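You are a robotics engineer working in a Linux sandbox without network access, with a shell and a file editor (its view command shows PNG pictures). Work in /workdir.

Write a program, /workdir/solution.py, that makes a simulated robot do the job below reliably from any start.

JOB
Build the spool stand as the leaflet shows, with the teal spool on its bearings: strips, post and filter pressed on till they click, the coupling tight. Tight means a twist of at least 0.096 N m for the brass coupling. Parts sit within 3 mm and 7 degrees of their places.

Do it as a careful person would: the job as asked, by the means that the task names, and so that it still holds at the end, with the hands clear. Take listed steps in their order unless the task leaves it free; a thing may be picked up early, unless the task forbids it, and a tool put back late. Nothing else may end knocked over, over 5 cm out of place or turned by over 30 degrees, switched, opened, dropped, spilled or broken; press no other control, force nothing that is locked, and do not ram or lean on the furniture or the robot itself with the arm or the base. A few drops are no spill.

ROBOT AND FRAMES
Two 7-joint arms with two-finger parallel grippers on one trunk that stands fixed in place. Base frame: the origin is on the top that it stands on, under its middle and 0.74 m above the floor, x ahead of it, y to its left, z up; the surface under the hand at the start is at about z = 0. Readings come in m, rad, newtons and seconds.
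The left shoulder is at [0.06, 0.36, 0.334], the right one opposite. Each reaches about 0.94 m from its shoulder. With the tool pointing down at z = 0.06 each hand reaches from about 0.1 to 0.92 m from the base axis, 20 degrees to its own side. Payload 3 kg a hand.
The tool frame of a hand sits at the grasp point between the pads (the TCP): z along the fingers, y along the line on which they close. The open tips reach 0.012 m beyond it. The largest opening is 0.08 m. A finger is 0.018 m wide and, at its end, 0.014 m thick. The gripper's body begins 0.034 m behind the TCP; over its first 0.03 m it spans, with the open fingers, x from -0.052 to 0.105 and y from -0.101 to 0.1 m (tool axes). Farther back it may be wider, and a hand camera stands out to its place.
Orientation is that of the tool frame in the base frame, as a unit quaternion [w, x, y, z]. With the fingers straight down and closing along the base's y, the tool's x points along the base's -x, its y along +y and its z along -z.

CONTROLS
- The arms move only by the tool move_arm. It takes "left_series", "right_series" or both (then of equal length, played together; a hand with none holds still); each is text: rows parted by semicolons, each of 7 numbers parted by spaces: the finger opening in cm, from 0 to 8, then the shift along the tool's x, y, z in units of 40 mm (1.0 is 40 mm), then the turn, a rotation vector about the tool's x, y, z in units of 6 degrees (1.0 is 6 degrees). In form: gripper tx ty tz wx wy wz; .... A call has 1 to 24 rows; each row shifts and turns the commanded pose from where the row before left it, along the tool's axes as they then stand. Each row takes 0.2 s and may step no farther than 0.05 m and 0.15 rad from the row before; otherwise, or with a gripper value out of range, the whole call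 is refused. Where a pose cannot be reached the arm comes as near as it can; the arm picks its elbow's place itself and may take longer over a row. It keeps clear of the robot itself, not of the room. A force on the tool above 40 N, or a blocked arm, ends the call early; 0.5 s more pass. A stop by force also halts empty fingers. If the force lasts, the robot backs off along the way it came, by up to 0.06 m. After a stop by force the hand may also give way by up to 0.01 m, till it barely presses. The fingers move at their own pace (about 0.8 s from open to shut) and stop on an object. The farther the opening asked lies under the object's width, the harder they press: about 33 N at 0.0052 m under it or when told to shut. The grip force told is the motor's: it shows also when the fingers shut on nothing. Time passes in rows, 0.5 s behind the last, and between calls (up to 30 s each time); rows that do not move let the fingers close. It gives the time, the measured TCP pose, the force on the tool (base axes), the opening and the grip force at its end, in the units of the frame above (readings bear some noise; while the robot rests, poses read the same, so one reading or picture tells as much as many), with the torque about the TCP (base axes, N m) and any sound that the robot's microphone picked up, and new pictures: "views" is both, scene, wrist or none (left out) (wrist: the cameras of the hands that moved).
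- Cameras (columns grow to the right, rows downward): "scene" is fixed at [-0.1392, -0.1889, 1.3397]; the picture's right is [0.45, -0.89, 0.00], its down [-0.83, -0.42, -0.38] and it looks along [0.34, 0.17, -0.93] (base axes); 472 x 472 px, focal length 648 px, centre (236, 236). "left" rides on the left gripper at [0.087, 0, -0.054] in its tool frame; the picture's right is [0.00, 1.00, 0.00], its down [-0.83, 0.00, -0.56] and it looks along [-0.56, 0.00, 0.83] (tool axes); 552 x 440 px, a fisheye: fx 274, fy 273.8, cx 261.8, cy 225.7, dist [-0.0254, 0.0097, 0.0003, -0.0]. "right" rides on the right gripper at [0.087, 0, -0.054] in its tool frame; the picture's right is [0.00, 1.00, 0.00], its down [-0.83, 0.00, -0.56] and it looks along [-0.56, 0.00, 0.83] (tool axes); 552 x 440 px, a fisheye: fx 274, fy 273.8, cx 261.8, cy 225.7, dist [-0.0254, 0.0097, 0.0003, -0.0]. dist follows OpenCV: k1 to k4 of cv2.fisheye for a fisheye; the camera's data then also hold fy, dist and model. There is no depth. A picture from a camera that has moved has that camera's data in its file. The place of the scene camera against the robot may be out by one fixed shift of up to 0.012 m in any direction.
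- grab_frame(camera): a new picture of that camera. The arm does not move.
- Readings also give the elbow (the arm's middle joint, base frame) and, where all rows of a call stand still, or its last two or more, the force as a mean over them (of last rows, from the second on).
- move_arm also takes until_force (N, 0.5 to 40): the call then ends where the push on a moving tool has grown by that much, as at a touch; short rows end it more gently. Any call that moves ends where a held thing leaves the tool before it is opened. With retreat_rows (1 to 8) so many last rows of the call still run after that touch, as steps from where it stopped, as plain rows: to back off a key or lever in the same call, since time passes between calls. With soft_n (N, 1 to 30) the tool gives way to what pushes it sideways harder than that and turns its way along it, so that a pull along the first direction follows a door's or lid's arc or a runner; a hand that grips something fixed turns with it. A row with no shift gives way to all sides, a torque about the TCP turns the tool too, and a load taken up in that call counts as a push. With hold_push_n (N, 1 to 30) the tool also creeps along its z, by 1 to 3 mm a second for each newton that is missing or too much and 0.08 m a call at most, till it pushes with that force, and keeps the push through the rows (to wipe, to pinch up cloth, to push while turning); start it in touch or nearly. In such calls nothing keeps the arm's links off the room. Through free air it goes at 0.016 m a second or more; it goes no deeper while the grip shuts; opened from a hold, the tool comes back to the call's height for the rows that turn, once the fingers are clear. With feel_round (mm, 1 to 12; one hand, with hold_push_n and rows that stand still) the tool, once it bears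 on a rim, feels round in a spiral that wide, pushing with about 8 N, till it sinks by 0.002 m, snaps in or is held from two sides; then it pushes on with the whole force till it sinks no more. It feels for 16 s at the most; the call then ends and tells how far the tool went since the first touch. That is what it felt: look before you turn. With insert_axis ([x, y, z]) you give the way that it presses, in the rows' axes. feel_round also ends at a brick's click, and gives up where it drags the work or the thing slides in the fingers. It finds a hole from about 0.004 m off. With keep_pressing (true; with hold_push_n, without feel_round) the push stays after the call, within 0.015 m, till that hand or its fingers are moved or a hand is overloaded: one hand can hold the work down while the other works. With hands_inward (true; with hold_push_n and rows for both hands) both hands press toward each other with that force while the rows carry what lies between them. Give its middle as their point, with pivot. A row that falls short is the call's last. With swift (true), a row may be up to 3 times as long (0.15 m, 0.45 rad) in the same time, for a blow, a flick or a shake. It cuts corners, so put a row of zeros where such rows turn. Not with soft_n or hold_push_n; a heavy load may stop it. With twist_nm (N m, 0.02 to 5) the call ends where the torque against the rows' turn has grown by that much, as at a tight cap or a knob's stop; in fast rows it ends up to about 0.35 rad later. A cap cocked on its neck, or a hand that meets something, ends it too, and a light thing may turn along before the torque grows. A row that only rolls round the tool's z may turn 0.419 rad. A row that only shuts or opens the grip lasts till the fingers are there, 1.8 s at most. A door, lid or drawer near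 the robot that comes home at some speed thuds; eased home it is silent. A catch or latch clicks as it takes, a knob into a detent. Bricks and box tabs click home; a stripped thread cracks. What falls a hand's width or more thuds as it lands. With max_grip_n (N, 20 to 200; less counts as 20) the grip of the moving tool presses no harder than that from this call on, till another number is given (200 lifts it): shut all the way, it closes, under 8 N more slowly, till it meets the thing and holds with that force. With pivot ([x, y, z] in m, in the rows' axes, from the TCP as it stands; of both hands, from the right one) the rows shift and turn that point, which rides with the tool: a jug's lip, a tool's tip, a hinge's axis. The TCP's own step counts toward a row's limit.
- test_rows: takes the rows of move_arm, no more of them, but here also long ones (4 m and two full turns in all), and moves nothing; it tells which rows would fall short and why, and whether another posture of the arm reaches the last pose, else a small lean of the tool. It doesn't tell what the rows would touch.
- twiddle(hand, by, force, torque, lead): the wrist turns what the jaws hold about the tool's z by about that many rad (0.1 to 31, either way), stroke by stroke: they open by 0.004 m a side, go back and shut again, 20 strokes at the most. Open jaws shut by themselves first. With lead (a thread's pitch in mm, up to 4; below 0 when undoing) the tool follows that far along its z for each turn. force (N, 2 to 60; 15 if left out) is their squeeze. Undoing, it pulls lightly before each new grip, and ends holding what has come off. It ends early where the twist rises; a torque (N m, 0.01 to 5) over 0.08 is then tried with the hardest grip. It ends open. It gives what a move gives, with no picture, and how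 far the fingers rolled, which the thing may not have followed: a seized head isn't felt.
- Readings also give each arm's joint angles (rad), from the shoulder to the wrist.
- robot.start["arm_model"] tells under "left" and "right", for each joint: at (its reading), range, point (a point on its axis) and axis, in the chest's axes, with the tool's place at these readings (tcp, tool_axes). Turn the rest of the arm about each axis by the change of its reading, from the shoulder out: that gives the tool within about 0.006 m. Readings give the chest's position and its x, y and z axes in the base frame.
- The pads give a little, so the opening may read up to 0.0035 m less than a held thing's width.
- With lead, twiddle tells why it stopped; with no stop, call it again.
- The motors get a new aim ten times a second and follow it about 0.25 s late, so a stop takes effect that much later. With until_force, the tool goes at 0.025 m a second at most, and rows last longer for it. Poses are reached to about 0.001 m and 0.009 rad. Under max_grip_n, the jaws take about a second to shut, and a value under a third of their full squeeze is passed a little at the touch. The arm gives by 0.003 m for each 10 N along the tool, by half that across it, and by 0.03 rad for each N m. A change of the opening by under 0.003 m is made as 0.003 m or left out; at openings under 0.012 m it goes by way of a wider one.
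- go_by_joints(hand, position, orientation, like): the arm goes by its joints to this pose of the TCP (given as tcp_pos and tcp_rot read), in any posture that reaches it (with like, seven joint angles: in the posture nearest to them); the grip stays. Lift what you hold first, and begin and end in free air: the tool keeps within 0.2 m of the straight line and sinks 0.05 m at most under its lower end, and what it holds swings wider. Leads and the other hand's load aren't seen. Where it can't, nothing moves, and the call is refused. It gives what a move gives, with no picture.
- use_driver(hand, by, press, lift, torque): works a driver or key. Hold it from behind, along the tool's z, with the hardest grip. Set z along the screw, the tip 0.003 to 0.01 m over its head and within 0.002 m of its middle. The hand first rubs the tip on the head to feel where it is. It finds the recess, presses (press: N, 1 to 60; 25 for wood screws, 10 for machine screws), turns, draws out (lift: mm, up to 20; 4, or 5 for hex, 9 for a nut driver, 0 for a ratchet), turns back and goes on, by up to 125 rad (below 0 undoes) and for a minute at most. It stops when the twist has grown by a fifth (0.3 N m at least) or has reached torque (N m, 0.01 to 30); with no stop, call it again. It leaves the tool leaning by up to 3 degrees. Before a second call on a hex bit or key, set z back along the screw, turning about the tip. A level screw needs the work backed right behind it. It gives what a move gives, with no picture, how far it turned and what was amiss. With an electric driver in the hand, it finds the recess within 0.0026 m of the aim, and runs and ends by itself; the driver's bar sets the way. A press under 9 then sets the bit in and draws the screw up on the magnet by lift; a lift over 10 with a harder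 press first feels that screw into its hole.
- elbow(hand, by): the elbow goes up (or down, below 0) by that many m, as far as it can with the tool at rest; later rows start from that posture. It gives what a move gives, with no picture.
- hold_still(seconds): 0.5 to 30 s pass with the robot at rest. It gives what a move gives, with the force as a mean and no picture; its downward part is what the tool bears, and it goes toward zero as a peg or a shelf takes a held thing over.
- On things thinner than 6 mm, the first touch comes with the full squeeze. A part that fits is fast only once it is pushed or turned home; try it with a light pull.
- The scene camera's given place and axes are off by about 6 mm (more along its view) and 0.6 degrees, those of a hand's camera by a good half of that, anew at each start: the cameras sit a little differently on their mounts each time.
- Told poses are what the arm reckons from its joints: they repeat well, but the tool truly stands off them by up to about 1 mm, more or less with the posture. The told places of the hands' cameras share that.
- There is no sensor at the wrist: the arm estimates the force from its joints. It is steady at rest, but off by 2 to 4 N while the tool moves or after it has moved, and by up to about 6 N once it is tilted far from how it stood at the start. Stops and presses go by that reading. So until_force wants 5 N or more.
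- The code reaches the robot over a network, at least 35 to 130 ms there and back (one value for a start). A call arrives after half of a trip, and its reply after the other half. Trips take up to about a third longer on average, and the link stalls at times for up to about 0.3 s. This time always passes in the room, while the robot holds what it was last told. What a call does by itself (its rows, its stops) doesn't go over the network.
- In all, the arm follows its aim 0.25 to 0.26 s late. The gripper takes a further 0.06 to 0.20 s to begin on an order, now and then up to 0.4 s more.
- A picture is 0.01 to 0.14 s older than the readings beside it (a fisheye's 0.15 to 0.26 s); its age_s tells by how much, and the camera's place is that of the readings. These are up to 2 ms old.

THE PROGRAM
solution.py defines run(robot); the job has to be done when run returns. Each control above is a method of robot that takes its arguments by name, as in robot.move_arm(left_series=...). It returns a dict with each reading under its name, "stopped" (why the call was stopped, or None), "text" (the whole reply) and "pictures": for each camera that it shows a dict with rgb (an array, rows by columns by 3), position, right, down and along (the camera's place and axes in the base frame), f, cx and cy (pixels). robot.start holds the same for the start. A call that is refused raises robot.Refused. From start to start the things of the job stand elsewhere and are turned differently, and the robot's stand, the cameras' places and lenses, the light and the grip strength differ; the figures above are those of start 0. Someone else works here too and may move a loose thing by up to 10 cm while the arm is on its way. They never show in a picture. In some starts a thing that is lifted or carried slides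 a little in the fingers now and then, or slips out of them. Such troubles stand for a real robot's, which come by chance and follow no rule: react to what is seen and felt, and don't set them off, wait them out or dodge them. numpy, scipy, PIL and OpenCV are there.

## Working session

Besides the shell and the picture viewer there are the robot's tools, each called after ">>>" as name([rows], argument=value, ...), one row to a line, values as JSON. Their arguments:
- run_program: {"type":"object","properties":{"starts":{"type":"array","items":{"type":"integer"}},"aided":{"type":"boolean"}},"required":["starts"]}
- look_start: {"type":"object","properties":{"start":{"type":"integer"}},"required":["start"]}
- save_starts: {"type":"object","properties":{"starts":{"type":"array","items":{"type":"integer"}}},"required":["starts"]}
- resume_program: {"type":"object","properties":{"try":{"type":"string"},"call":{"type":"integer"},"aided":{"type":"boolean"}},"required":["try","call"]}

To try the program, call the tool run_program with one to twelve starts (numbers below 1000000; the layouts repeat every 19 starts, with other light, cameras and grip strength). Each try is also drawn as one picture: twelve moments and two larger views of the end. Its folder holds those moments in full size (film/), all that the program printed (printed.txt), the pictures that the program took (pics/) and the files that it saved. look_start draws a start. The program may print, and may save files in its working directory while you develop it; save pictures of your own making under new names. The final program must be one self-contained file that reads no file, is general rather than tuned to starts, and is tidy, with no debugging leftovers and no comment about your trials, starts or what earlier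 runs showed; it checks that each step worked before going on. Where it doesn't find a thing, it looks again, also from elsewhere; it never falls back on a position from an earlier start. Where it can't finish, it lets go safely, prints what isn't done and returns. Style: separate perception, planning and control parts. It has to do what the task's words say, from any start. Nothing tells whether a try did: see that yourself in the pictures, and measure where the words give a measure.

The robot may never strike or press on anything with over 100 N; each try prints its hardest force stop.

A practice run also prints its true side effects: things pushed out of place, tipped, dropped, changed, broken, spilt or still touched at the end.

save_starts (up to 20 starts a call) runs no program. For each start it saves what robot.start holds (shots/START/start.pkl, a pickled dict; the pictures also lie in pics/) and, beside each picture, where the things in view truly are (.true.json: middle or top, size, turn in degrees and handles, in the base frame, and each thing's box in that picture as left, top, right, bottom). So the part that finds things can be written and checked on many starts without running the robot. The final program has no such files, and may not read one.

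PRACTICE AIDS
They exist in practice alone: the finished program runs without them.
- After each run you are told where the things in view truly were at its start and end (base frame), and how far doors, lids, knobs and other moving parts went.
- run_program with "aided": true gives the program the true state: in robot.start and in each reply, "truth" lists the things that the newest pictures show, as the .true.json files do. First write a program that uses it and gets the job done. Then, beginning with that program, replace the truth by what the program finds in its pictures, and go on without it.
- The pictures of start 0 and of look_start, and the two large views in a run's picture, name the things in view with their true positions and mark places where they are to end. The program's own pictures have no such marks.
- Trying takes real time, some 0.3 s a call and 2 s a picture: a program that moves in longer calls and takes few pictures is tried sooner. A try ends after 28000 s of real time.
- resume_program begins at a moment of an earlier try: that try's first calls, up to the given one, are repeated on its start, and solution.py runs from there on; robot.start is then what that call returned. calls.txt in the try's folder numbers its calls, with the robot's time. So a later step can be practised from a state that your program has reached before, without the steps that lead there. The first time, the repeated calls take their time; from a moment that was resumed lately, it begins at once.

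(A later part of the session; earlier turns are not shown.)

>>> run_program(starts=[28,55,66,74,24,26,46,48,49,50,53,56], aided=true)

```text
start 28: the program ran to its end; ended at 1109 s after 786 calls; force stops 0; side effects: none; picture: runs/080_start28/film.png
truly, at the start (base frame, m): white stand base middle [0.181, 0.113, 0.007], turned -46.0 degrees; blue side frame middle [0.47, 0.411, 0.012], turned -97.0 degrees; blue side frame middle [0.388, 0.027, 0.012], turned 112.0 degrees; ball bearing middle [0.211, -0.115, 0.015], turned -91.0 degrees; ball bearing middle [0.253, -0.116, 0.015], turned -91.0 degrees; ball bearing middle [0.295, -0.117, 0.015], turned -91.0 degrees; ball bearing middle [0.337, -0.117, 0.015], turned -91.0 degrees; teal filament spool middle [0.346, -0.195, 0.084], turned 9.0 degrees; yellow cover strip middle [0.362, 0.18, 0.005], turned -109.0 degrees; yellow cover strip middle [0.437, 0.242, 0.005], turned -88.0 degrees; blue guide post middle [0.279, 0.317, 0.01], turned -92.0 degrees; pink dust filter middle [0.294, 0.252, 0.011], turned -22.0 degrees; leaflet middle [0.573, 0.075, 0.133], turned -91.0 degrees; grey spool chock middle [0.346, -0.195, 0.011], turned -81.0 degrees; grey bearing holder middle [0.274, -0.116, 0.008], turned -91.0 degrees; blue radio module middle [0.375, -0.345, 0.007], turned -90.0 degrees
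truly, at the end (base frame, m): white stand base middle [0.301, 0.121, 0.007], turned -61.0 degrees; blue side frame middle [0.291, 0.086, 0.027], turned 29.0 degrees; blue side frame middle [0.266, 0.13, 0.027], turned -151.0 degrees; ball bearing middle [0.254, 0.061, 0.037], turned 29.0 degrees; ball bearing middle [0.334, 0.102, 0.037], turned 19.0 degrees; ball bearing middle [0.295, -0.117, 0.015], turned -91.0 degrees; ball bearing middle [0.226, 0.111, 0.037], turned 31.0 degrees; teal filament spool middle [0.346, -0.195, 0.084], turned 9.0 degrees; yellow cover strip middle [0.38, 0.331, 0.005], turned -109.0 degrees; yellow cover strip middle [0.437, 0.242, 0.005], turned -88.0 degrees; blue guide post middle [0.279, 0.317, 0.01], turned -92.0 degrees; brass coupling middle [0.16, 0.362, 0.009], turned -4.0 degrees; pink dust filter middle [0.294, 0.252, 0.011], turned -22.0 degrees; leaflet middle [0.573, 0.075, 0.133], turned -91.0 degrees; blue radio module middle [0.375, -0.345, 0.007], turned -90.0 degrees; green motor driver middle [0.365, -0.4, 0.011], turned -90.0 degrees
Trouble: the left hand is shut and empty.
Trouble: no hand can get at the coupling.
Trouble: no hand can get at the coupling.
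Trouble: no hand can get at the coupling.
Trouble: no hand can get at the coupling.
Trouble: no hand can get at the coupling.
Trouble: no hand can get at the coupling.
Trouble: no hand can get at the coupling.
Trouble: no hand can get at the coupling.
Trouble: no hand can get at the coupling.
Trouble: no hand can get at the coupling.
Trouble: no hand can get at the coupling.
crashed: SystemError('early stop')
done 5 calls 786

start 55: the program ran to its end; ended at 2589 s after 1775 calls; force stops 0; side effects: none; picture: runs/080_start55/film.png
truly, at the start (base frame, m): white stand base middle [0.336, 0.353, 0.007], turned 102.0 degrees; blue side frame middle [0.217, 0.5, 0.012], turned 6.0 degrees; blue side frame middle [0.352, 0.504, 0.012], turned -86.0 degrees; ball bearing middle [0.227, 0.215, 0.015], turned -92.0 degrees; ball bearing middle [0.269, 0.214, 0.015], turned -92.0 degrees; ball bearing middle [0.311, 0.213, 0.015], turned -92.0 degrees; ball bearing middle [0.353, 0.211, 0.015], turned -92.0 degrees; teal filament spool middle [0.386, 0.109, 0.084], turned -15.0 degrees; yellow cover strip middle [0.421, 0.514, 0.005], turned -94.0 degrees; yellow cover strip middle [0.477, 0.52, 0.005], turned -85.0 degrees; blue guide post middle [0.529, 0.686, 0.01], turned -166.0 degrees; brass coupling middle [0.176, 0.301, 0.009], turned -136.0 degrees; pink dust filter middle [0.17, 0.702, 0.011], turned -75.0 degrees; leaflet middle [0.626, 0.409, 0.133], turned -89.0 degrees; blue radio module middle [0.425, 0.005, 0.007], turned -90.0 degrees; green motor driver middle [0.415, -0.05, 0.011], turned -90.0 degrees
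truly, at the end (base frame, m): white stand base middle [0.387, 0.363, 0.007], turned 149.0 degrees; blue side frame middle [0.422, 0.372, 0.027], turned 59.0 degrees; blue side frame middle [0.378, 0.398, 0.027], turned -121.0 degrees; ball bearing middle [0.447, 0.41, 0.037], turned -123.0 degrees; ball bearing middle [0.402, 0.332, 0.037], turned -120.0 degrees; ball bearing middle [0.353, 0.361, 0.037], turned -121.0 degrees; ball bearing middle [0.398, 0.438, 0.037], turned 61.0 degrees; teal filament spool middle [0.399, 0.386, 0.116], turned -121.0 degrees; yellow cover strip middle [0.368, 0.404, 0.037], turned -121.0 degrees; yellow cover strip middle [0.431, 0.366, 0.037], turned -121.0 degrees; blue guide post middle [0.348, 0.297, 0.042], turned -31.0 degrees; brass coupling middle [0.348, 0.297, 0.083], turned -1.0 degrees; pink dust filter middle [0.348, 0.297, 0.101], turned 144.0 degrees; leaflet middle [0.626, 0.409, 0.133], turned -89.0 degrees
Trouble: the arms find no free way.
Trouble: the right arm ended 8 mm short: None.
Trouble: the arms find no free way.
Trouble: there is no way to the strip's place.
Trouble: the base is not where it should be.
Trouble: there is no way to the strip's place.
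Trouble: there is no way to the strip's place.
Trouble: the arms find no free way.
Trouble: the arms find no free way.
Trouble: the arms find no free way.
Trouble: the left hand is shut and empty.
done 12 calls 1772

start 66: the program ran to its end; ended at 1816 s after 1278 calls; force stops 0; side effects: none; picture: runs/080_start66/film.png
truly, at the start (base frame, m): white stand base middle [0.181, 0.113, 0.007], turned -46.0 degrees; blue side frame middle [0.47, 0.411, 0.012], turned -97.0 degrees; blue side frame middle [0.388, 0.027, 0.012], turned 112.0 degrees; ball bearing middle [0.211, -0.115, 0.015], turned -91.0 degrees; ball bearing middle [0.253, -0.116, 0.015], turned -91.0 degrees; ball bearing middle [0.295, -0.117, 0.015], turned -91.0 degrees; ball bearing middle [0.337, -0.117, 0.015], turned -91.0 degrees; teal filament spool middle [0.346, -0.195, 0.084], turned 9.0 degrees; yellow cover strip middle [0.362, 0.18, 0.005], turned -109.0 degrees; yellow cover strip middle [0.437, 0.242, 0.005], turned -88.0 degrees; blue guide post middle [0.279, 0.317, 0.01], turned -92.0 degrees; brass coupling middle [0.173, 0.366, 0.009], turned 52.0 degrees; pink dust filter middle [0.294, 0.252, 0.011], turned -22.0 degrees; leaflet middle [0.573, 0.075, 0.133], turned -91.0 degrees; grey spool chock middle [0.346, -0.195, 0.011], turned -81.0 degrees
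truly, at the end (base frame, m): white stand base middle [0.303, 0.121, 0.007], turned -63.0 degrees; blue side frame middle [0.292, 0.086, 0.027], turned 27.0 degrees; blue side frame middle [0.269, 0.131, 0.027], turned -153.0 degrees; ball bearing middle [0.253, 0.063, 0.037], turned -152.0 degrees; ball bearing middle [0.334, 0.104, 0.037], turned 27.0 degrees; teal filament spool middle [0.28, 0.11, 0.116], turned 27.0 degrees; yellow cover strip middle [0.297, 0.076, 0.037], turned -153.0 degrees; yellow cover strip middle [0.264, 0.141, 0.037], turned -153.0 degrees; blue guide post middle [0.371, 0.155, 0.042], turned 118.0 degrees; brass coupling middle [0.371, 0.155, 0.083], turned 147.0 degrees; pink dust filter middle [0.371, 0.155, 0.101], turned -174.0 degrees; leaflet middle [0.573, 0.075, 0.133], turned -91.0 degrees; grey spool chock middle [0.346, -0.195, 0.011], turned -81.0 degrees; blue radio module middle [0.375, -0.345, 0.007], turned -90.0 degrees; grey bearing holder middle [0.274, -0.116, 0.008], turned -91.0 degrees; green motor driver middle [0.315, -0.345, 0.011], turned -90.0 degrees
done 12 calls 1278

start 74: the program ran to its end; ended at 2821 s after 1895 calls; force stops 0; side effects: none; picture: runs/080_start74/film.png
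truly, at the start (base frame, m): white stand base middle [0.336, 0.353, 0.007], turned 102.0 degrees; blue side frame middle [0.217, 0.5, 0.012], turned 6.0 degrees; blue side frame middle [0.352, 0.504, 0.012], turned -86.0 degrees; ball bearing middle [0.227, 0.216, 0.015], turned -92.0 degrees; ball bearing middle [0.269, 0.214, 0.015], turned -92.0 degrees; ball bearing middle [0.311, 0.213, 0.015], turned -92.0 degrees; ball bearing middle [0.353, 0.212, 0.015], turned -92.0 degrees; teal filament spool middle [0.386, 0.11, 0.084], turned -15.0 degrees; yellow cover strip middle [0.421, 0.514, 0.005], turned -93.0 degrees; yellow cover strip middle [0.477, 0.521, 0.005], turned -85.0 degrees; blue guide post middle [0.529, 0.686, 0.01], turned -166.0 degrees; brass coupling middle [0.176, 0.301, 0.009], turned -136.0 degrees; pink dust filter middle [0.17, 0.702, 0.011], turned -75.0 degrees; leaflet middle [0.625, 0.409, 0.133], turned -89.0 degrees; blue radio module middle [0.425, 0.005, 0.007], turned -90.0 degrees; green motor driver middle [0.415, -0.05, 0.011], turned -90.0 degrees
truly, at the end (base frame, m): white stand base middle [0.339, 0.342, 0.007], turned 120.0 degrees; blue side frame middle [0.374, 0.333, 0.027], turned 30.0 degrees; blue side frame middle [0.349, 0.377, 0.027], turned -150.0 degrees; ball bearing middle [0.337, 0.308, 0.037], turned 29.0 degrees; ball bearing middle [0.309, 0.358, 0.037], turned -151.0 degrees; teal filament spool middle [0.362, 0.355, 0.116], turned -151.0 degrees; yellow cover strip middle [0.344, 0.387, 0.037], turned -150.0 degrees; yellow cover strip middle [0.38, 0.323, 0.037], turned -150.0 degrees; blue guide post middle [0.274, 0.304, 0.042], turned 120.0 degrees; brass coupling middle [0.274, 0.304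, 0.083], turned 36.0 degrees; pink dust filter middle [0.274, 0.304, 0.101], turned -61.0 degrees; leaflet middle [0.634, -0.22, 0.133], turned -90.0 degrees
Trouble: the base has not come to its place.
Trouble: the right arm ended 8 mm short: None.
Trouble: the right arm ended 17 mm short: None.
Trouble: the right arm ended 14 mm short: None.
Trouble: the arms find no free way.
Trouble: the left arm ended 23 mm short: None.
Trouble: the left arm ended 21 mm short: None.
Trouble: the bearing does not sit right.
Trouble: the arms find no free way.
done 12 calls 1891

start 24: the program ran to its end; ended at 1593 s after 1223 calls; force stops 0; side effects: none; picture: runs/080_start24/film.png
truly, at the start (base frame, m): white stand base middle [0.395, -0.046, 0.007], turned 90.0 degrees; blue side frame middle [0.301, 0.091, 0.012], turned -137.0 degrees; blue side frame middle [0.391, 0.301, 0.012], turned 57.0 degrees; ball bearing middle [0.263, -0.137, 0.015], turned -116.0 degrees; ball bearing middle [0.301, -0.155, 0.015], turned -116.0 degrees; ball bearing middle [0.339, -0.173, 0.015], turned -116.0 degrees; ball bearing middle [0.377, -0.192, 0.015], turned -116.0 degrees; teal filament spool middle [0.381, -0.283, 0.084], turned 6.0 degrees; yellow cover strip middle [0.426, 0.109, 0.005], turned -90.0 degrees; yellow cover strip middle [0.488, 0.083, 0.005], turned -86.0 degrees; blue guide post middle [0.207, 0.325, 0.01], turned -177.0 degrees; brass coupling middle [0.584, 0.279, 0.009], turned 122.0 degrees; pink dust filter middle [0.115, 0.198, 0.011], turned 176.0 degrees; grey spool chock middle [0.381, -0.283, 0.011], turned -84.0 degrees; blue radio module middle [0.425, -0.395, 0.007], turned -90.0 degrees; leaflet middle [0.634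, -0.02, 0.133], turned -90.0 degrees
truly, at the end (base frame, m): white stand base middle [0.357, -0.021, 0.007], turned 89.0 degrees; blue side frame middle [0.383, -0.047, 0.027], turned -1.0 degrees; blue side frame middle [0.384, 0.004, 0.027], turned 179.0 degrees; ball bearing middle [0.338, -0.049, 0.037], turned 1.0 degrees; ball bearing middle [0.428, -0.051, 0.037], turned -5.0 degrees; teal filament spool middle [0.383, -0.021, 0.116], turned 179.0 degrees; yellow cover strip middle [0.383, -0.058, 0.037], turned -1.0 degrees; blue guide post middle [0.281, -0.019, 0.042], turned 89.0 degrees; brass coupling middle [0.281, -0.019, 0.083], turned -55.0 degrees; pink dust filter middle [0.281, -0.019, 0.101], turned 179.0 degrees; leaflet middle [0.634, -0.62, 0.133], turned -90.0 degrees; leaflet middle [0.634, -0.02, 0.133], turned -90.0 degrees; orange fan bridge middle [0.475, -0.62, 0.008], turned -90.0 degrees; grey bearing holder middle [0.32, -0.164, 0.008], turned -116.0 degrees; green motor driver middle [0.415, -0.45, 0.011], turned -90.0 degrees
Trouble: the filter lies the other way round.
done 12 calls 1223

start 26: the program ran to its end; ended at 1681 s after 1209 calls; force stops 1, the hardest at 40 N; side effects: none; picture: runs/080_start26/film.png
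truly, at the start (base frame, m): white stand base middle [0.204, -0.043, 0.007], turned 63.0 degrees; blue side frame middle [0.146, 0.184, 0.012], turned -57.0 degrees; blue side frame middle [0.346, 0.137, 0.012], turned 99.0 degrees; ball bearing middle [0.357, -0.142, 0.015], turned -73.0 degrees; ball bearing middle [0.397, -0.13, 0.015], turned -73.0 degrees; ball bearing middle [0.437, -0.118, 0.015], turned -73.0 degrees; ball bearing middle [0.477, -0.106, 0.015], turned -73.0 degrees; teal filament spool middle [0.365, -0.248, 0.084], turned 11.0 degrees; yellow cover strip middle [0.422, 0.133, 0.005], turned -101.0 degrees; yellow cover strip middle [0.483, 0.15, 0.005], turned -90.0 degrees; blue guide post middle [0.253, 0.336, 0.01], turned -111.0 degrees; brass coupling middle [0.44, 0.291, 0.009], turned -144.0 degrees; pink dust filter middle [0.376, 0.037, 0.011], turned 122.0 degrees; leaflet middle [0.619, -0.019, 0.133], turned -89.0 degrees; blue radio module middle [0.425, -0.395, 0.007], turned -90.0 degrees; grey spool chock middle [0.365, -0.248, 0.011], turned -79.0 degrees
truly, at the end (base frame, m): white stand base middle [0.28, -0.001, 0.007], turned 61.0 degrees; blue side frame middle [0.291, -0.036, 0.027], turned -29.0 degrees; blue side frame middle [0.315, 0.008, 0.027], turned 151.0 degrees; ball bearing middle [0.249, -0.017, 0.037], turned 153.0 degrees; ball bearing middle [0.329, -0.061, 0.037], turned -29.0 degrees; ball bearing middle [0.277, 0.033, 0.037], turned -7.0 degrees; teal filament spool middle [0.303, -0.013, 0.116], turned 152.0 degrees; yellow cover strip middle [0.285, -0.046, 0.037], turned -29.0 degrees; blue guide post middle [0.213, 0.035, 0.042], turned 62.0 degrees; pink dust filter middle [0.213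, 0.035, 0.101], turned -157.0 degrees; leaflet middle [0.619, -0.019, 0.133], turned -89.0 degrees; grey bearing holder middle [0.417, -0.124, 0.008], turned -73.0 degrees
Trouble: the strip is not where it should be.
Trouble: the right hand is shut and empty.
done 12 calls 1209

start 46: the program ran to its end; ended at 1769 s after 1219 calls; force stops 0; side effects: none; picture: runs/080_start46/film.png
truly, at the start (base frame, m): white stand base middle [0.398, 0.093, 0.007], turned -101.0 degrees; blue side frame middle [0.201, 0.249, 0.012], turned -102.0 degrees; blue side frame middle [0.157, 0.055, 0.012], turned -115.0 degrees; ball bearing middle [0.221, -0.072, 0.015], turned -82.0 degrees; ball bearing middle [0.263, -0.066, 0.015], turned -82.0 degrees; ball bearing middle [0.304, -0.06, 0.015], turned -82.0 degrees; ball bearing middle [0.346, -0.055, 0.015], turned -82.0 degrees; teal filament spool middle [0.243, -0.18, 0.084], turned 6.0 degrees; yellow cover strip middle [0.369, 0.287, 0.005], turned -60.0 degrees; yellow cover strip middle [0.443, 0.244, 0.005], turned -91.0 degrees; blue guide post middle [0.356, 0.417, 0.01], turned 149.0 degrees; brass coupling middle [0.524, 0.314, 0.009], turned 178.0 degrees; pink dust filter middle [0.541, 0.445, 0.011], turned 151.0 degrees; leaflet middle [0.62, 0.073, 0.133], turned -88.0 degrees; blue radio module middle [0.425, -0.295, 0.007], turned -90.0 degrees; grey bearing holder middle [0.284, -0.063, 0.008], turned -82.0 degrees
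truly, at the end (base frame, m): white stand base middle [0.396, 0.093, 0.007], turned -101.0 degrees; blue side frame middle [0.366, 0.074, 0.027], turned -11.0 degrees; blue side frame middle [0.376, 0.123, 0.027], turned 169.0 degrees; teal filament spool middle [0.371, 0.098, 0.116], turned -12.0 degrees; yellow cover strip middle [0.363, 0.062, 0.037], turned 169.0 degrees; yellow cover strip middle [0.378, 0.134, 0.037], turned 169.0 degrees; blue guide post middle [0.471, 0.078, 0.042], turned 79.0 degrees; brass coupling middle [0.471, 0.078, 0.083], turned -65.0 degrees; pink dust filter middle [0.471, 0.078, 0.101], turned 139.0 degrees; green motor driver middle [0.365, -0.295, 0.011], turned -90.0 degrees; blue radio module middle [0.425, -0.295, 0.007], turned -90.0 degrees; purple motor driver middle [0.315, -0.295, 0.011], turned -90.0 degrees; grey spool chock middle [0.243, -0.18, 0.011], turned -84.0 degrees; grey bearing holder middle [0.284, -0.063, 0.008], turned -82.0 degrees; purple motor driver middle [0.365, -0.35, 0.011], turned -90.0 degrees; green motor driver middle [0.415, -0.35, 0.011], turned -90.0 degrees
Trouble: the arms find no free way.
Trouble: the left hand is shut and empty.
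done 12 calls 1219

start 48: the program ran to its end; ended at 1615 s after 1133 calls; force stops 0; side effects: none; picture: runs/080_start48/film.png
truly, at the start (base frame, m): white stand base middle [0.199, 0.019, 0.007], turned -14.0 degrees; blue side frame middle [0.294, 0.232, 0.012], turned 4.0 degrees; blue side frame middle [0.364, -0.017, 0.012], turned 79.0 degrees; ball bearing middle [0.277, -0.155, 0.015], turned -101.0 degrees; ball bearing middle [0.318, -0.163, 0.015], turned -101.0 degrees; ball bearing middle [0.359, -0.171, 0.015], turned -101.0 degrees; ball bearing middle [0.4, -0.179, 0.015], turned -101.0 degrees; teal filament spool middle [0.404, -0.281, 0.084], turned 10.0 degrees; yellow cover strip middle [0.403, 0.19, 0.005], turned -96.0 degrees; yellow cover strip middle [0.469, 0.182, 0.005], turned -77.0 degrees; blue guide post middle [0.461, 0.035, 0.01], turned 46.0 degrees; brass coupling middle [0.44, 0.288, 0.009], turned -11.0 degrees; pink dust filter middle [0.265, 0.309, 0.011], turned -99.0 degrees; leaflet middle [0.612, 0.022, 0.133], turned -90.0 degrees; grey spool chock middle [0.404, -0.281, 0.011], turned -80.0 degrees; grey bearing holder middle [0.338, -0.167, 0.008], turned -101.0 degrees
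truly, at the end (base frame, m): white stand base middle [0.304, 0.079, 0.007], turned -14.0 degrees; blue side frame middle [0.273, 0.06, 0.027], turned -104.0 degrees; blue side frame middle [0.322, 0.048, 0.027], turned 76.0 degrees; ball bearing middle [0.336, 0.091, 0.037], turned 77.0 degrees; ball bearing middle [0.281, 0.105, 0.037], turned -104.0 degrees; ball bearing middle [0.258, 0.018, 0.037], turned 71.0 degrees; teal filament spool middle [0.297, 0.054, 0.116], turned 76.0 degrees; yellow cover strip middle [0.333, 0.045, 0.037], turned -104.0 degrees; yellow cover strip middle [0.262, 0.063, 0.037], turned -104.0 degrees; blue guide post middle [0.322, 0.153, 0.042], turned 166.0 degrees; pink dust filter middle [0.322, 0.153, 0.101], turned -52.0 degrees; grey bearing holder middle [0.338, -0.167, 0.008], turned -101.0 degrees; leaflet middle [0.612, 0.022, 0.133], turned -90.0 degrees; grey spool chock middle [0.404, -0.281, 0.011], turned -80.0 degrees; green motor driver middle [0.365, -0.395, 0.011], turned -90.0 degrees; blue radio module middle [0.425, -0.395, 0.007], turned -90.0 degrees
done 12 calls 1133

start 49: the program ran to its end; ended at 1607 s after 1156 calls; force stops 1, the hardest at 40 N; side effects: none; picture: runs/080_start49/film.png
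truly, at the start (base frame, m): white stand base middle [0.302, -0.02, 0.007], turned 2.0 degrees; blue side frame middle [0.234, 0.206, 0.012], turned 104.0 degrees; blue side frame middle [0.373, 0.305, 0.012], turned -161.0 degrees; ball bearing middle [0.245, -0.172, 0.015], turned -81.0 degrees; ball bearing middle [0.286, -0.166, 0.015], turned -81.0 degrees; ball bearing middle [0.328, -0.159, 0.015], turned -81.0 degrees; ball bearing middle [0.369, -0.153, 0.015], turned -81.0 degrees; teal filament spool middle [0.34, -0.264, 0.084], turned 3.0 degrees; yellow cover strip middle [0.403, 0.123, 0.005], turned -89.0 degrees; yellow cover strip middle [0.48, 0.189, 0.005], turned -103.0 degrees; blue guide post middle [0.316, 0.16, 0.01], turned -9.0 degrees; brass coupling middle [0.477, 0.098, 0.009], turned 177.0 degrees; pink dust filter middle [0.483, 0.35, 0.011], turned 75.0 degrees; leaflet middle [0.626, 0.008, 0.133], turned -88.0 degrees; grey spool chock middle [0.34, -0.264, 0.011], turned -87.0 degrees; blue radio module middle [0.425, -0.395, 0.007], turned -90.0 degrees
truly, at the end (base frame, m): white stand base middle [0.323, 0.037, 0.007], turned 45.0 degrees; blue side frame middle [0.324, 0.0, 0.027], turned -45.0 degrees; blue side frame middle [0.359, 0.036, 0.027], turned 135.0 degrees; ball bearing middle [0.354, -0.034, 0.037], turned -46.0 degrees; teal filament spool middle [0.341, 0.018, 0.116], turned 135.0 degrees; yellow cover strip middle [0.367, 0.044, 0.037], turned 135.0 degrees; yellow cover strip middle [0.316, -0.008, 0.037], turned -45.0 degrees; blue guide post middle [0.269, 0.09, 0.042], turned 46.0 degrees; brass coupling middle [0.269, 0.09, 0.083], turned -45.0 degrees; pink dust filter middle [0.269, 0.09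, 0.101], turned 109.0 degrees; grey spool chock middle [0.34, -0.264, 0.011], turned -88.0 degrees; blue radio module middle [0.425, -0.395, 0.007], turned -90.0 degrees; green motor driver middle [0.365, -0.395, 0.011], turned -90.0 degrees; purple motor driver middle [0.315, -0.395, 0.011], turned -90.0 degrees; green motor driver middle [0.415, -0.45, 0.011], turned -90.0 degrees; grey bearing holder middle [0.307, -0.162, 0.008], turned -81.0 degrees
Trouble: the left arm ended 1 mm short: stopped in row 6 (left hand): the force on the tool passed its limit at 40 N (the readings are from after the stop); the commanded pose is now the measured one.
Trouble: the filter lies the other way round.
done 12 calls 1156

start 50: the program ran to its end; ended at 1542 s after 1082 calls; force stops 0; side effects: none; picture: runs/080_start50/film.png
truly, at the start (base frame, m): white stand base middle [0.309, -0.011, 0.007], turned -92.0 degrees; blue side frame middle [0.077, 0.129, 0.012], turned -173.0 degrees; blue side frame middle [0.322, 0.292, 0.012], turned 99.0 degrees; ball bearing middle [0.226, -0.153, 0.015], turned -90.0 degrees; ball bearing middle [0.268, -0.153, 0.015], turned -90.0 degrees; ball bearing middle [0.31, -0.153, 0.015], turned -90.0 degrees; ball bearing middle [0.352, -0.152, 0.015], turned -90.0 degrees; teal filament spool middle [0.402, -0.247, 0.084], turned 6.0 degrees; yellow cover strip middle [0.413, 0.16, 0.005], turned -102.0 degrees; yellow cover strip middle [0.471, 0.154, 0.005], turned -88.0 degrees; blue guide post middle [0.404, 0.306, 0.01], turned 16.0 degrees; brass coupling middle [0.36, 0.388, 0.009], turned -175.0 degrees; pink dust filter middle [0.207, 0.117, 0.011], turned -59.0 degrees; leaflet middle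 [0.623, -0.049, 0.133], turned -93.0 degrees; grey spool chock middle [0.402, -0.247, 0.011], turned -84.0 degrees; blue radio module middle [0.425, -0.395, 0.007], turned -90.0 degrees
truly, at the end (base frame, m): white stand base middle [0.31, -0.022, 0.007], turned -98.0 degrees; blue side frame middle [0.288, 0.007, 0.027], turned 172.0 degrees; blue side frame middle [0.281, -0.044, 0.027], turned -8.0 degrees; teal filament spool middle [0.284, -0.019, 0.116], turned -8.0 degrees; yellow cover strip middle [0.28, -0.055, 0.037], turned -8.0 degrees; blue guide post middle [0.385, -0.032, 0.042], turned 83.0 degrees; brass coupling middle [0.385, -0.032, 0.083], turned 112.0 degrees; pink dust filter middle [0.385, -0.032, 0.101], turned 50.0 degrees; grey spool chock middle [0.402, -0.247, 0.011], turned -84.0 degrees; grey bearing holder middle [0.289, -0.153, 0.008], turned -90.0 degrees; leaflet middle [0.623, -0.049, 0.133], turned -93.0 degrees; green motor driver middle [0.365, -0.395, 0.011], turned -90.0 degrees; blue radio module middle [0.425, -0.395, 0.007], turned -90.0 degrees; purple motor driver middle [0.315, -0.395, 0.011], turned -90.0 degrees
done 12 calls 1082

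start 53: the program ran to its end; ended at 1662 s after 1207 calls; force stops 0; side effects: none; picture: runs/080_start53/film.png
truly, at the start (base frame, m): white stand base middle [0.246, 0.004, 0.007], turned 96.0 degrees; blue side frame middle [0.435, -0.091, 0.012], turned -44.0 degrees; blue side frame middle [0.308, 0.157, 0.012], turned -87.0 degrees; ball bearing middle [0.189, -0.129, 0.015], turned -73.0 degrees; ball bearing middle [0.229, -0.117, 0.015], turned -73.0 degrees; ball bearing middle [0.27, -0.105, 0.015], turned -73.0 degrees; ball bearing middle [0.31, -0.093, 0.015], turned -73.0 degrees; teal filament spool middle [0.333, -0.261, 0.084], turned -10.0 degrees; yellow cover strip middle [0.381, 0.131, 0.005], turned -88.0 degrees; yellow cover strip middle [0.467, 0.1, 0.005], turned -76.0 degrees; blue guide post middle [0.238, 0.302, 0.01], turned -96.0 degrees; brass coupling middle [0.461, 0.241, 0.009], turned 46.0 degrees; pink dust filter middle [0.23, 0.144, 0.011], turned 8.0 degrees; leaflet middle [0.62, -0.055, 0.133], turned -91.0 degrees; blue radio module middle [0.425, -0.395, 0.007], turned -90.0 degrees; grey spool chock middle [0.333, -0.261, 0.011], turned -100.0 degrees
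truly, at the end (base frame, m): white stand base middle [0.246, 0.005, 0.007], turned 96.0 degrees; blue side frame middle [0.27, 0.032, 0.027], turned -174.0 degrees; blue side frame middle [0.274, -0.018, 0.027], turned 6.0 degrees; ball bearing middle [0.314, 0.04, 0.037], turned 6.0 degrees; ball bearing middle [0.225, 0.031, 0.037], turned 1.0 degrees; teal filament spool middle [0.272, 0.006, 0.116], turned -175.0 degrees; yellow cover strip middle [0.269, 0.044, 0.037], turned -174.0 degrees; yellow cover strip middle [0.276, -0.029, 0.037], turned -174.0 degrees; blue guide post middle [0.171, -0.003, 0.042], turned 95.0 degrees; pink dust filter middle [0.171, -0.003, 0.101], turned 104.0 degrees; leaflet middle [0.62, -0.055, 0.133], turned -91.0 degrees
Trouble: the strip is not where it should be.
Trouble: the right hand is shut and empty.
done 12 calls 1207

start 56: the program ran to its end; ended at 1437 s after 1077 calls; force stops 0; side effects: none; picture: runs/080_start56/film.png
truly, at the start (base frame, m): white stand base middle [0.37, -0.053, 0.007], turned -92.0 degrees; blue side frame middle [0.182, 0.065, 0.012], turned 106.0 degrees; blue side frame middle [0.359, 0.179, 0.012], turned 83.0 degrees; ball bearing middle [0.368, -0.167, 0.015], turned -85.0 degrees; ball bearing middle [0.41, -0.163, 0.015], turned -85.0 degrees; ball bearing middle [0.452, -0.159, 0.015], turned -85.0 degrees; ball bearing middle [0.494, -0.155, 0.015], turned -85.0 degrees; teal filament spool middle [0.432, -0.3, 0.084], turned 12.0 degrees; yellow cover strip middle [0.436, 0.198, 0.005], turned -91.0 degrees; yellow cover strip middle [0.484, 0.119, 0.005], turned -87.0 degrees; blue guide post middle [0.351, 0.3, 0.01], turned -11.0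 degrees; brass coupling middle [0.491, 0.304, 0.009], turned 77.0 degrees; pink dust filter middle [0.327, 0.053, 0.011], turned -67.0 degrees; leaflet middle [0.628, 0.018, 0.133], turned -89.0 degrees; grey spool chock middle [0.432, -0.3, 0.011], turned -78.0 degrees; grey bearing holder middle [0.431, -0.161, 0.008], turned -85.0 degrees
truly, at the end (base frame, m): white stand base middle [0.369, -0.056, 0.007], turned -93.0 degrees; blue side frame middle [0.344, -0.029, 0.027], turned 177.0 degrees; blue side frame middle [0.342, -0.079, 0.027], turned -3.0 degrees; ball bearing middle [0.297, -0.08, 0.037], turned -4.0 degrees; ball bearing middle [0.3, -0.023, 0.037], turned 176.0 degrees; ball bearing middle [0.387, -0.085, 0.037], turned -3.0 degrees; ball bearing middle [0.39, -0.028, 0.037], turned -7.0 degrees; teal filament spool middle [0.343, -0.054, 0.116], turned -3.0 degrees; yellow cover strip middle [0.341, -0.091, 0.037], turned -3.0 degrees; yellow cover strip middle [0.345, -0.018, 0.037], turned -3.0 degrees; blue guide post middle [0.445, -0.06, 0.042], turned 87.0 degrees; brass coupling middle [0.445, -0.06, 0.083], turned 117.0 degrees; pink dust filter middle [0.445, -0.06, 0.101], turned -33.0 degrees; grey bearing holder middle [0.431, -0.161, 0.008], turned -85.0 degrees; leaflet middle [0.628, 0.018, 0.133], turned -89.0 degrees; grey spool chock middle [0.432, -0.3, 0.011], turned -78.0 degrees
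done 12 calls 1077
```

```bash
cd /workdir; for s in 28 66; do grep -A16 ">> nudge" runs/080_start$s/log.txt | head -16 | cut -c1-240; grep "enter coup" runs/080_start$s/log.txt | head -3; echo; done; for s in 26 49; do grep -B7 -A4 "passed its limit" runs/080_start$s/log.txt | grep -v "   fit\|   err" | cut -c1-300|head -12; echo; done
```

```text
[93] >> nudge coupling
[94]   t=173.8 move l [523.5 298.8 533.8] F [-0.8  0.  -2.3] w40.0 g0 {'max_grip_n': 200}  
[95]   t=175.5 move r [381.2 161.  190.3] F [1.8 0.7 1.2] w15.4 g0   
[96]   t=176.9 go_b r [ 457.3 -120.3  215.6] F [2.  0.7 0. ] w15.4 g0  miss0.16 
[97]   t=178.1 go_b l [449.8 460.1 525.9] F [-0.1  0.2 -1. ] w40.0 g0   
[98]   t=179.6 go_b l [385.2 395.2 334.5] F [-0.1  0.3 -0.4] w40.0 g0   
[99]   t=181.3 go_b l [223.3 361.  190. ] F [ 0.3 -0.9 -1. ] w40.0 g0   
[100]   t=182.8 move l [223.2 361.2  64.4] F [2.7 0.  0.8] w40.0 g0   
[101]   t=183.8 move l [180.  361.6  39.3] F [-0.8 -0.3 -0.7] w40.0 g0   
[102]   t=185.6 move l [180.8 361.4  24.5] F [-0.4 -1.8 -0.6] w40.0 g0 {'until_force': 8}  
[103]   t=187.8 move l [180.9 361.4  24.6] F [-0.6 -0.8 -1.2] w0.0 g0 {'max_grip_n': 20}  
[103] TROUBLE the left hand is shut and empty @ check_grip:2140<play:2157<set_grip:2183<nudge:2486
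[103] >> back_off
[103] CHECKPOINT 0103
[104]   t=188.9 move l [180.9 361.4  24.5] F [-0.5 -0.8 -1.2] w7.9 g0 {'max_grip_n': 200}  
[105]   t=190.3 move l [194.5 361.1  38.1] F [-1.4  0.9 -3.6] w7.9 g0   
[47] enter coupling mid [0.173 0.366 0.009] up [-0.  1. -0.] 
[115] enter coupling mid [0.16  0.362 0.009] up [0. 1. 0.] 

[93] >> nudge coupling
[94]   t=175.2 move l [436.9 301.6 557. ] F [-1.1  2.5  0.4] w39.4 g0 {'max_grip_n': 200}  
[95]   t=176.7 move r [381.3 162.1 189.9] F [-0.5 -0.3 -1.7] w15.3 g0   
[96]   t=178.2 go_b r [ 457.5 -120.   215.4] F [-0.2 -1.9 -1.5] w15.3 g0  miss0.16 
[97]   t=180.0 go_b l [384.1 342.5 332.1] F [-0.7  1.2  0.8] w39.4 g0   
[98]   t=182.5 go_b l [224.1 362.1 190.4] F [-1.4  1.2  0.2] w39.4 g0   
[99]   t=184.2 move l [223.3 362.7  64.8] F [-0.3  1.1  1.1] w39.4 g0   
[100]   t=185.4 move l [179.8 361.9  39. ] F [ 0.   1.8 -0.5] w39.4 g0   
[101]   t=187.0 move l [180.3 361.7  23.9] F [0.  0.6 0. ] w39.4 g0 {'until_force': 8}  
[102]   t=189.6 move l [180.4 361.7  24.1] F [-0.9  1.4  0.3] w7.1 g18 {'max_grip_n': 20}  
[103]   t=191.9 move l [210.3 361.9  23.9] F [-0.4  0.9 -0.7] w7.1 g18   
[104]   t=193.3 move l [210.2 361.9  23.9] F [-0.5  0.9 -0.6] w39.1 g0 {'max_grip_n': 200}  
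[105]   t=194.6 move l [210.2 361.8  39. ] F [-1.   0.5 -0.2] w39.1 g0   
[106]   t=195.8 move l [253.4 361.3  64.4] F [-0.7  1.1 -0.2] w39.1 g0   
[106] LOSE coupling [0.203 0.366 0.009]
[106] >> review
[48] enter coupling mid [0.173 0.366 0.009] up [ 0.  1. -0.] 
[124] enter coupling mid [0.195 0.362 0.009] up [ 0.  1. -0.] 

[673]   t=859.9 move l [483.8 150.8  45.9] F [-0.7  0.6 -0.2] w50.5 g0   
[676]   t=863.0 move l [483.3 150.4  21.5] F [-0.2  1.7  0.8] w50.5 g0 {'until_force': 10}  
[677]   t=865.7 move l [455.1 151.1  21.4] F [0.1 0.2 0.8] w50.5 g0   stopped in row 11 (left hand): the force on the tool passed its limit at 40 N (the readings are from after the stop); the commanded pose is now the measured one stops so far: 1, the hardest at 40 N
[678]   t=866.7 move l [455.1 150.8  21.3] F [-0.4  0.6  0.8] w50.5 g0 {'max_grip_n': 200}   stops so far: 1, the hardest at 40 N
[679]   t=868.1 move l [454.6 150.9  38. ] F [-1.5  1.1 -0.9] w50.5 g0    stops so far: 1, the hardest at 40 N
[680]   t=869.1 move l [454.6 151.3  87. ] F [-1.   0.7 -2.1] w50.5 g0    stops so far: 1, the hardest at 40 N

[53]   t=109.4 move l [300.2  28.2  90.4] F [1.1 0.6 0.9] w56.0 g0   
[54]   t=110.2 move l [300.5  27.8  90.8] F [ 0.   1.2 -0.5] w56.0 g0   
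[57]   t=112.4 move l [300.3  27.5  50.2] F [-0.2  0.8  1.2] w56.0 g0   
[60]   t=115.6 move l [300.3  27.9  26.3] F [1.2 0.2 0.4] w56.0 g0 {'until_force': 10}  stopped in row 6 (left hand): the force on the tool passed its limit at 40 N (the readings are from after the stop); the commanded pose is now the measured one stops so far: 1, the hardest at 40 N
[60] TROUBLE the left arm ended 1 mm short: stopped in row 6 (left hand): the force on the tool passed its limit at 40 N (the readings are from after the stop); the commanded pose is now the measured one @ reach:2170<come_down:2424<slide:2460
[60] >> back_off
[60] CHECKPOINT 0060
[61]   t=117.0 move l [300.7  28.   42.4] F [-0.1  0.1  1.1] w56.0 g0    stops so far: 1, the hardest at 40 N
[62]   t=117.9 move l [300.5  28.4  90.2] F [-0.1  0.7 -0.5] w56.0 g0    stops so far: 1, the hardest at 40 N
```

```bash
cd /workdir; for s in 55 74; do grep ">>\|TROUBLE\|LOSE\|enter" runs/080_start$s/log.txt | grep -v "look_at\|back_off\|review\|hand_over" | cut -c1-170 | sed -n '15,200p'; echo; done
```

```text
[46] >> place_base
[46] >> slide base left tilt-20 c0.0 
[47] TROUBLE the arms find no free way @ go:2280<travel:2289<come_down:2414<slide:2460
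[67] >> place_base
[67] >> slide base left tilt-20 c0.1 
[83] >> nudge coupling
[93] TROUBLE the right arm ended 8 mm short: None @ reach:2170<nudge:2483
[111] LOSE coupling [0.175 0.301 0.009]
[111] enter coupling mid [0.141 0.235 0.009] up [ 0.  1. -0.] 
[125] >> do_step ('frame', 1)
[125] >> pick_up frame left tilt-20 c2.8
[164] >> bring ('frame', 1) right tilt15 c0.6
[195] >> do_step ('frame', -1)
[195] >> pick_up frame left tilt-28 c1.9
[216] >> lay frame 
[216] TROUBLE the arms find no free way @ go:2280<travel:2289<lay:2447
[262] >> do_step ('frame', -1)
[262] >> put_back frame
[262] >> lay frame 
[276] >> pick_up frame left tilt40 c1.3
[292] >> lay frame 
[301] >> pick_up frame left tilt-20 c0.8
[341] >> bring ('frame', -1) right tilt0 c0.2
[368] >> do_step ('bearing', 1, 1)
[368] >> pick_up bearing right tilt-12 c0.1
[409] >> bring ('bearing', 1, 1) left tilt-20 c1.5
[453] >> do_step ('bearing', 1, -1)
[453] >> pick_up bearing right tilt-24 c0.1
[497] >> bring ('bearing', 1, -1) left tilt-30 c0.5
[535] >> do_step ('bearing', -1, 1)
[535] >> pick_up bearing right tilt0 c0.3
[588] >> bring ('bearing', -1, 1) left tilt-30 c1.4
[626] >> do_step ('bearing', -1, -1)
[626] >> pick_up bearing right tilt-12 c0.4
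[673] >> bring ('bearing', -1, -1) left tilt-20 c1.8
[718] >> do_step ('strip', 1)
[718] TROUBLE there is no way to the strip's place @ make_room:2590<take:2600<fetch:2624<do_step:2953
[755] >> place_base
[755] >> pick_up strip left tilt20 c0.2
[773] >> lay strip 
[788] >> slide base right tilt0 c2.8 
[811] TROUBLE the base is not where it should be @ sight:2307<slide:2470
[833] >> place_base
[833] >> slide strip left tilt15 c0.1 
[853] >> slide base right tilt0 c0.2 
[873] >> do_step ('strip', 1)
[873] >> pick_up strip left tilt-15 c3.7
[923] >> bring ('strip', 1) right tilt30.5 c2.2
[971] >> do_step ('strip', -1)
[971] TROUBLE there is no way to the strip's place @ make_room:2590<take:2600<fetch:2624<do_step:2953
[1008] >> place_base
[1008] >> do_step ('strip', -1)
[1008] >> nudge strip
[1017] LOSE strip [0.441 0.568 0.005]
[1030] enter strip mid [0.442 0.568 0.007] up [0.   0.35 0.94] LEANS
[1044] TROUBLE there is no way to the strip's place @ make_room:2590<take:2600<fetch:2624<do_step:2953
[1057] >> place_base
[1057] >> slide base right tilt0 c0.8 
[1077] >> do_step ('strip', -1)
[1077] >> nudge strip
[1089] LOSE strip [0.414 0.557 0.007]
[1102] enter strip mid [0.42  0.559 0.004] up [-0.  0.  1.] 
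[1120] >> pick_up strip left tilt-15 c0.3
[1160] >> bring ('strip', -1) right tilt-6.5 c3.2
[1215] >> do_step ('post',)
[1215] >> pick_up post left tilt-20 c0.1
[1235] >> lay post 
[1235] TROUBLE the arms find no free way @ go:2280<travel:2289<lay:2447
[1274] >> do_step ('post',)
[1274] >> put_back post
[1274] >> lay post 
[1287] >> pick_up post left tilt0 c0.2
[1302] >> lay post 
[1302] TROUBLE the arms find no free way @ go:2280<travel:2289<lay:2447
[1335] >> do_step ('post',)
[1335] >> put_back post
[1335] >> lay post 
[1345] >> pick_up post left tilt20 c0.2
[1361] >> lay post 
[1361] TROUBLE the arms find no free way @ go:2280<travel:2289<lay:2447
[1368] LOSE post [0.529 0.702 0.139]
[1384] enter post mid [0.506 0.676 0.01 ] up [ 0.  1. -0.] 
[1404] >> do_step ('post',)
[1404] >> pick_up post left tilt-15 c0.7
[1447] >> bring ('post',) right tilt15 c0.2
[1476] >> do_step ('coupling',)
[1476] >> pick_up coupling right tilt-20 c1.6
[1497] >> lay coupling 
[1510] >> pick_up coupling left tilt-10 c2.8
[1555] >> bring ('coupling',) right tilt0.0 c0.2
[1632] >> do_step ('filter',)
[1632] >> pick_up filter left tilt-20 c0.2
[1674] >> bring ('filter',) right tilt0.0 c0.1
[1720] >> do_step ('spool',)
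[1720] >> pick_up spool right tilt20 c0.1
[1739] >> bring ('spool',) right tilt20 c0.3

[46] >> place_base
[46] >> slide base left tilt-20 c0.0 
[66] TROUBLE the base has not come to its place @ place_base:2565
[80] >> place_base
[80] >> slide base left tilt-20 c0.1 
[97] >> nudge coupling
[105] TROUBLE the right arm ended 8 mm short: None @ reach:2170<nudge:2483
[145] >> do_step ('frame', 1)
[145] >> pick_up frame left tilt-30 c1.8
[186] >> put_back frame
[211] >> lay frame 
[223] >> pick_up frame left tilt-20 c1.2
[259] >> put_back frame
[283] >> lay frame 
[292] >> pick_up frame left tilt-20 c1.1
[329] >> bring ('frame', 1) right tilt0 c0.6
[358] >> nudge coupling
[370] TROUBLE the right arm ended 17 mm short: None @ reach:2170<nudge:2485
[405] >> nudge coupling
[419] TROUBLE the right arm ended 14 mm short: None @ reach:2170<nudge:2483
[461] >> do_step ('frame', -1)
[461] >> pick_up frame left tilt-20 c3.0
[480] >> lay frame 
[480] TROUBLE the arms find no free way @ go:2280<travel:2289<lay:2447
[535] >> put_back frame
[535] >> lay frame 
[545] TROUBLE the left arm ended 23 mm short: None @ reach:2170<swing:2210<go:2285<travel:2289<lay:2447
[570] >> do_step ('frame', -1)
[570] >> put_back frame
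[570] >> lay frame 
[583] >> pick_up frame left tilt40 c1.5
[603] >> lay frame 
[613] >> pick_up frame left tilt-10 c2.7
[677] >> do_step ('frame', -1)
[707] >> bring ('frame', -1) right tilt0 c0.2
[734] >> nudge coupling
[746] LOSE coupling [0.177 0.221 0.008]
[767] LOSE bearing [0.269 0.212 0.014]
[767] LOSE bearing [0.226 0.211 0.014]
[767] enter coupling mid [0.183 0.293 0.009] up [-0.  1. -0.] 
[789] LOSE bearing [0.311 0.216 0.014]
[789] enter bearing mid [0.27  0.198 0.014] up [-0. -0.  1.] 
[789] enter bearing mid [0.228 0.197 0.014] up [-0. -0.  1.] 
[789] enter bearing mid [0.312 0.203 0.014] up [-0.  0.  1.] 
[820] >> pick_up coupling right tilt-20 c2.1
[841] >> lay coupling 
[854] >> do_step ('bearing', 1, 1)
[854] >> pick_up bearing right tilt-24 c0.1
[895] >> bring ('bearing', 1, 1) left tilt-20 c2.4
[935] >> do_step ('bearing', 1, -1)
[935] >> pick_up bearing right tilt0 c0.6
[985] >> bring ('bearing', 1, -1) left tilt-20 c0.4
[1034] >> do_step ('bearing', -1, 1)
[1034] >> pick_up bearing right tilt0 c0.8
[1081] >> bring ('bearing', -1, 1) left tilt-30 c1.0
[1120] TROUBLE the bearing does not sit right @ verify:2767<fit_bearing:2790<do_step:2956
[1154] >> do_step ('bearing', -1, 1)
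[1155] >> bring ('bearing', -1, 1) right tilt-30 c0.8
[1186] >> do_step ('bearing', -1, -1)
[1186] >> pick_up bearing left tilt-24 c1.8
[1232] >> bring ('bearing', -1, -1) right tilt-20 c0.6
[1269] >> do_step ('strip', 1)
[1269] >> pick_up strip left tilt-15 c0.1
[1309] >> bring ('strip', 1) right tilt-18.5 c5.6
[1362] >> do_step ('strip', -1)
[1362] >> slide strip left tilt0 c0.0 
[1385] >> pick_up strip left tilt0 c0.0
[1423] >> bring ('strip', -1) right tilt-30.5 c0.5
[1473] >> do_step ('post',)
[1473] >> pick_up post left tilt0 c0.0
[1493] >> lay post 
[1506] >> pick_up post left tilt0 c0.7
[1549] >> bring ('post',) right tilt0 c1.3
[1578] >> do_step ('coupling',)
[1578] >> pick_up coupling left tilt-20 c3.3
[1579] TROUBLE the arms find no free way @ go:2280<travel:2289<come_down:2414<pick_up:2429
[1618] >> do_step ('coupling',)
[1618] >> pick_up coupling right tilt20 c1.1
[1636] >> lay coupling 
[1645] >> pick_up coupling left tilt-10 c1.8
[1691] >> bring ('coupling',) right tilt0.0 c2.3
[1768] >> do_step ('filter',)
[1768] >> pick_up filter left tilt-20 c0.2
[1811] >> bring ('filter',) right tilt0.0 c1.2
[1842] >> do_step ('spool',)
[1842] >> pick_up spool right tilt0 c0.1
[1861] >> bring ('spool',) right tilt0 c0.1
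```

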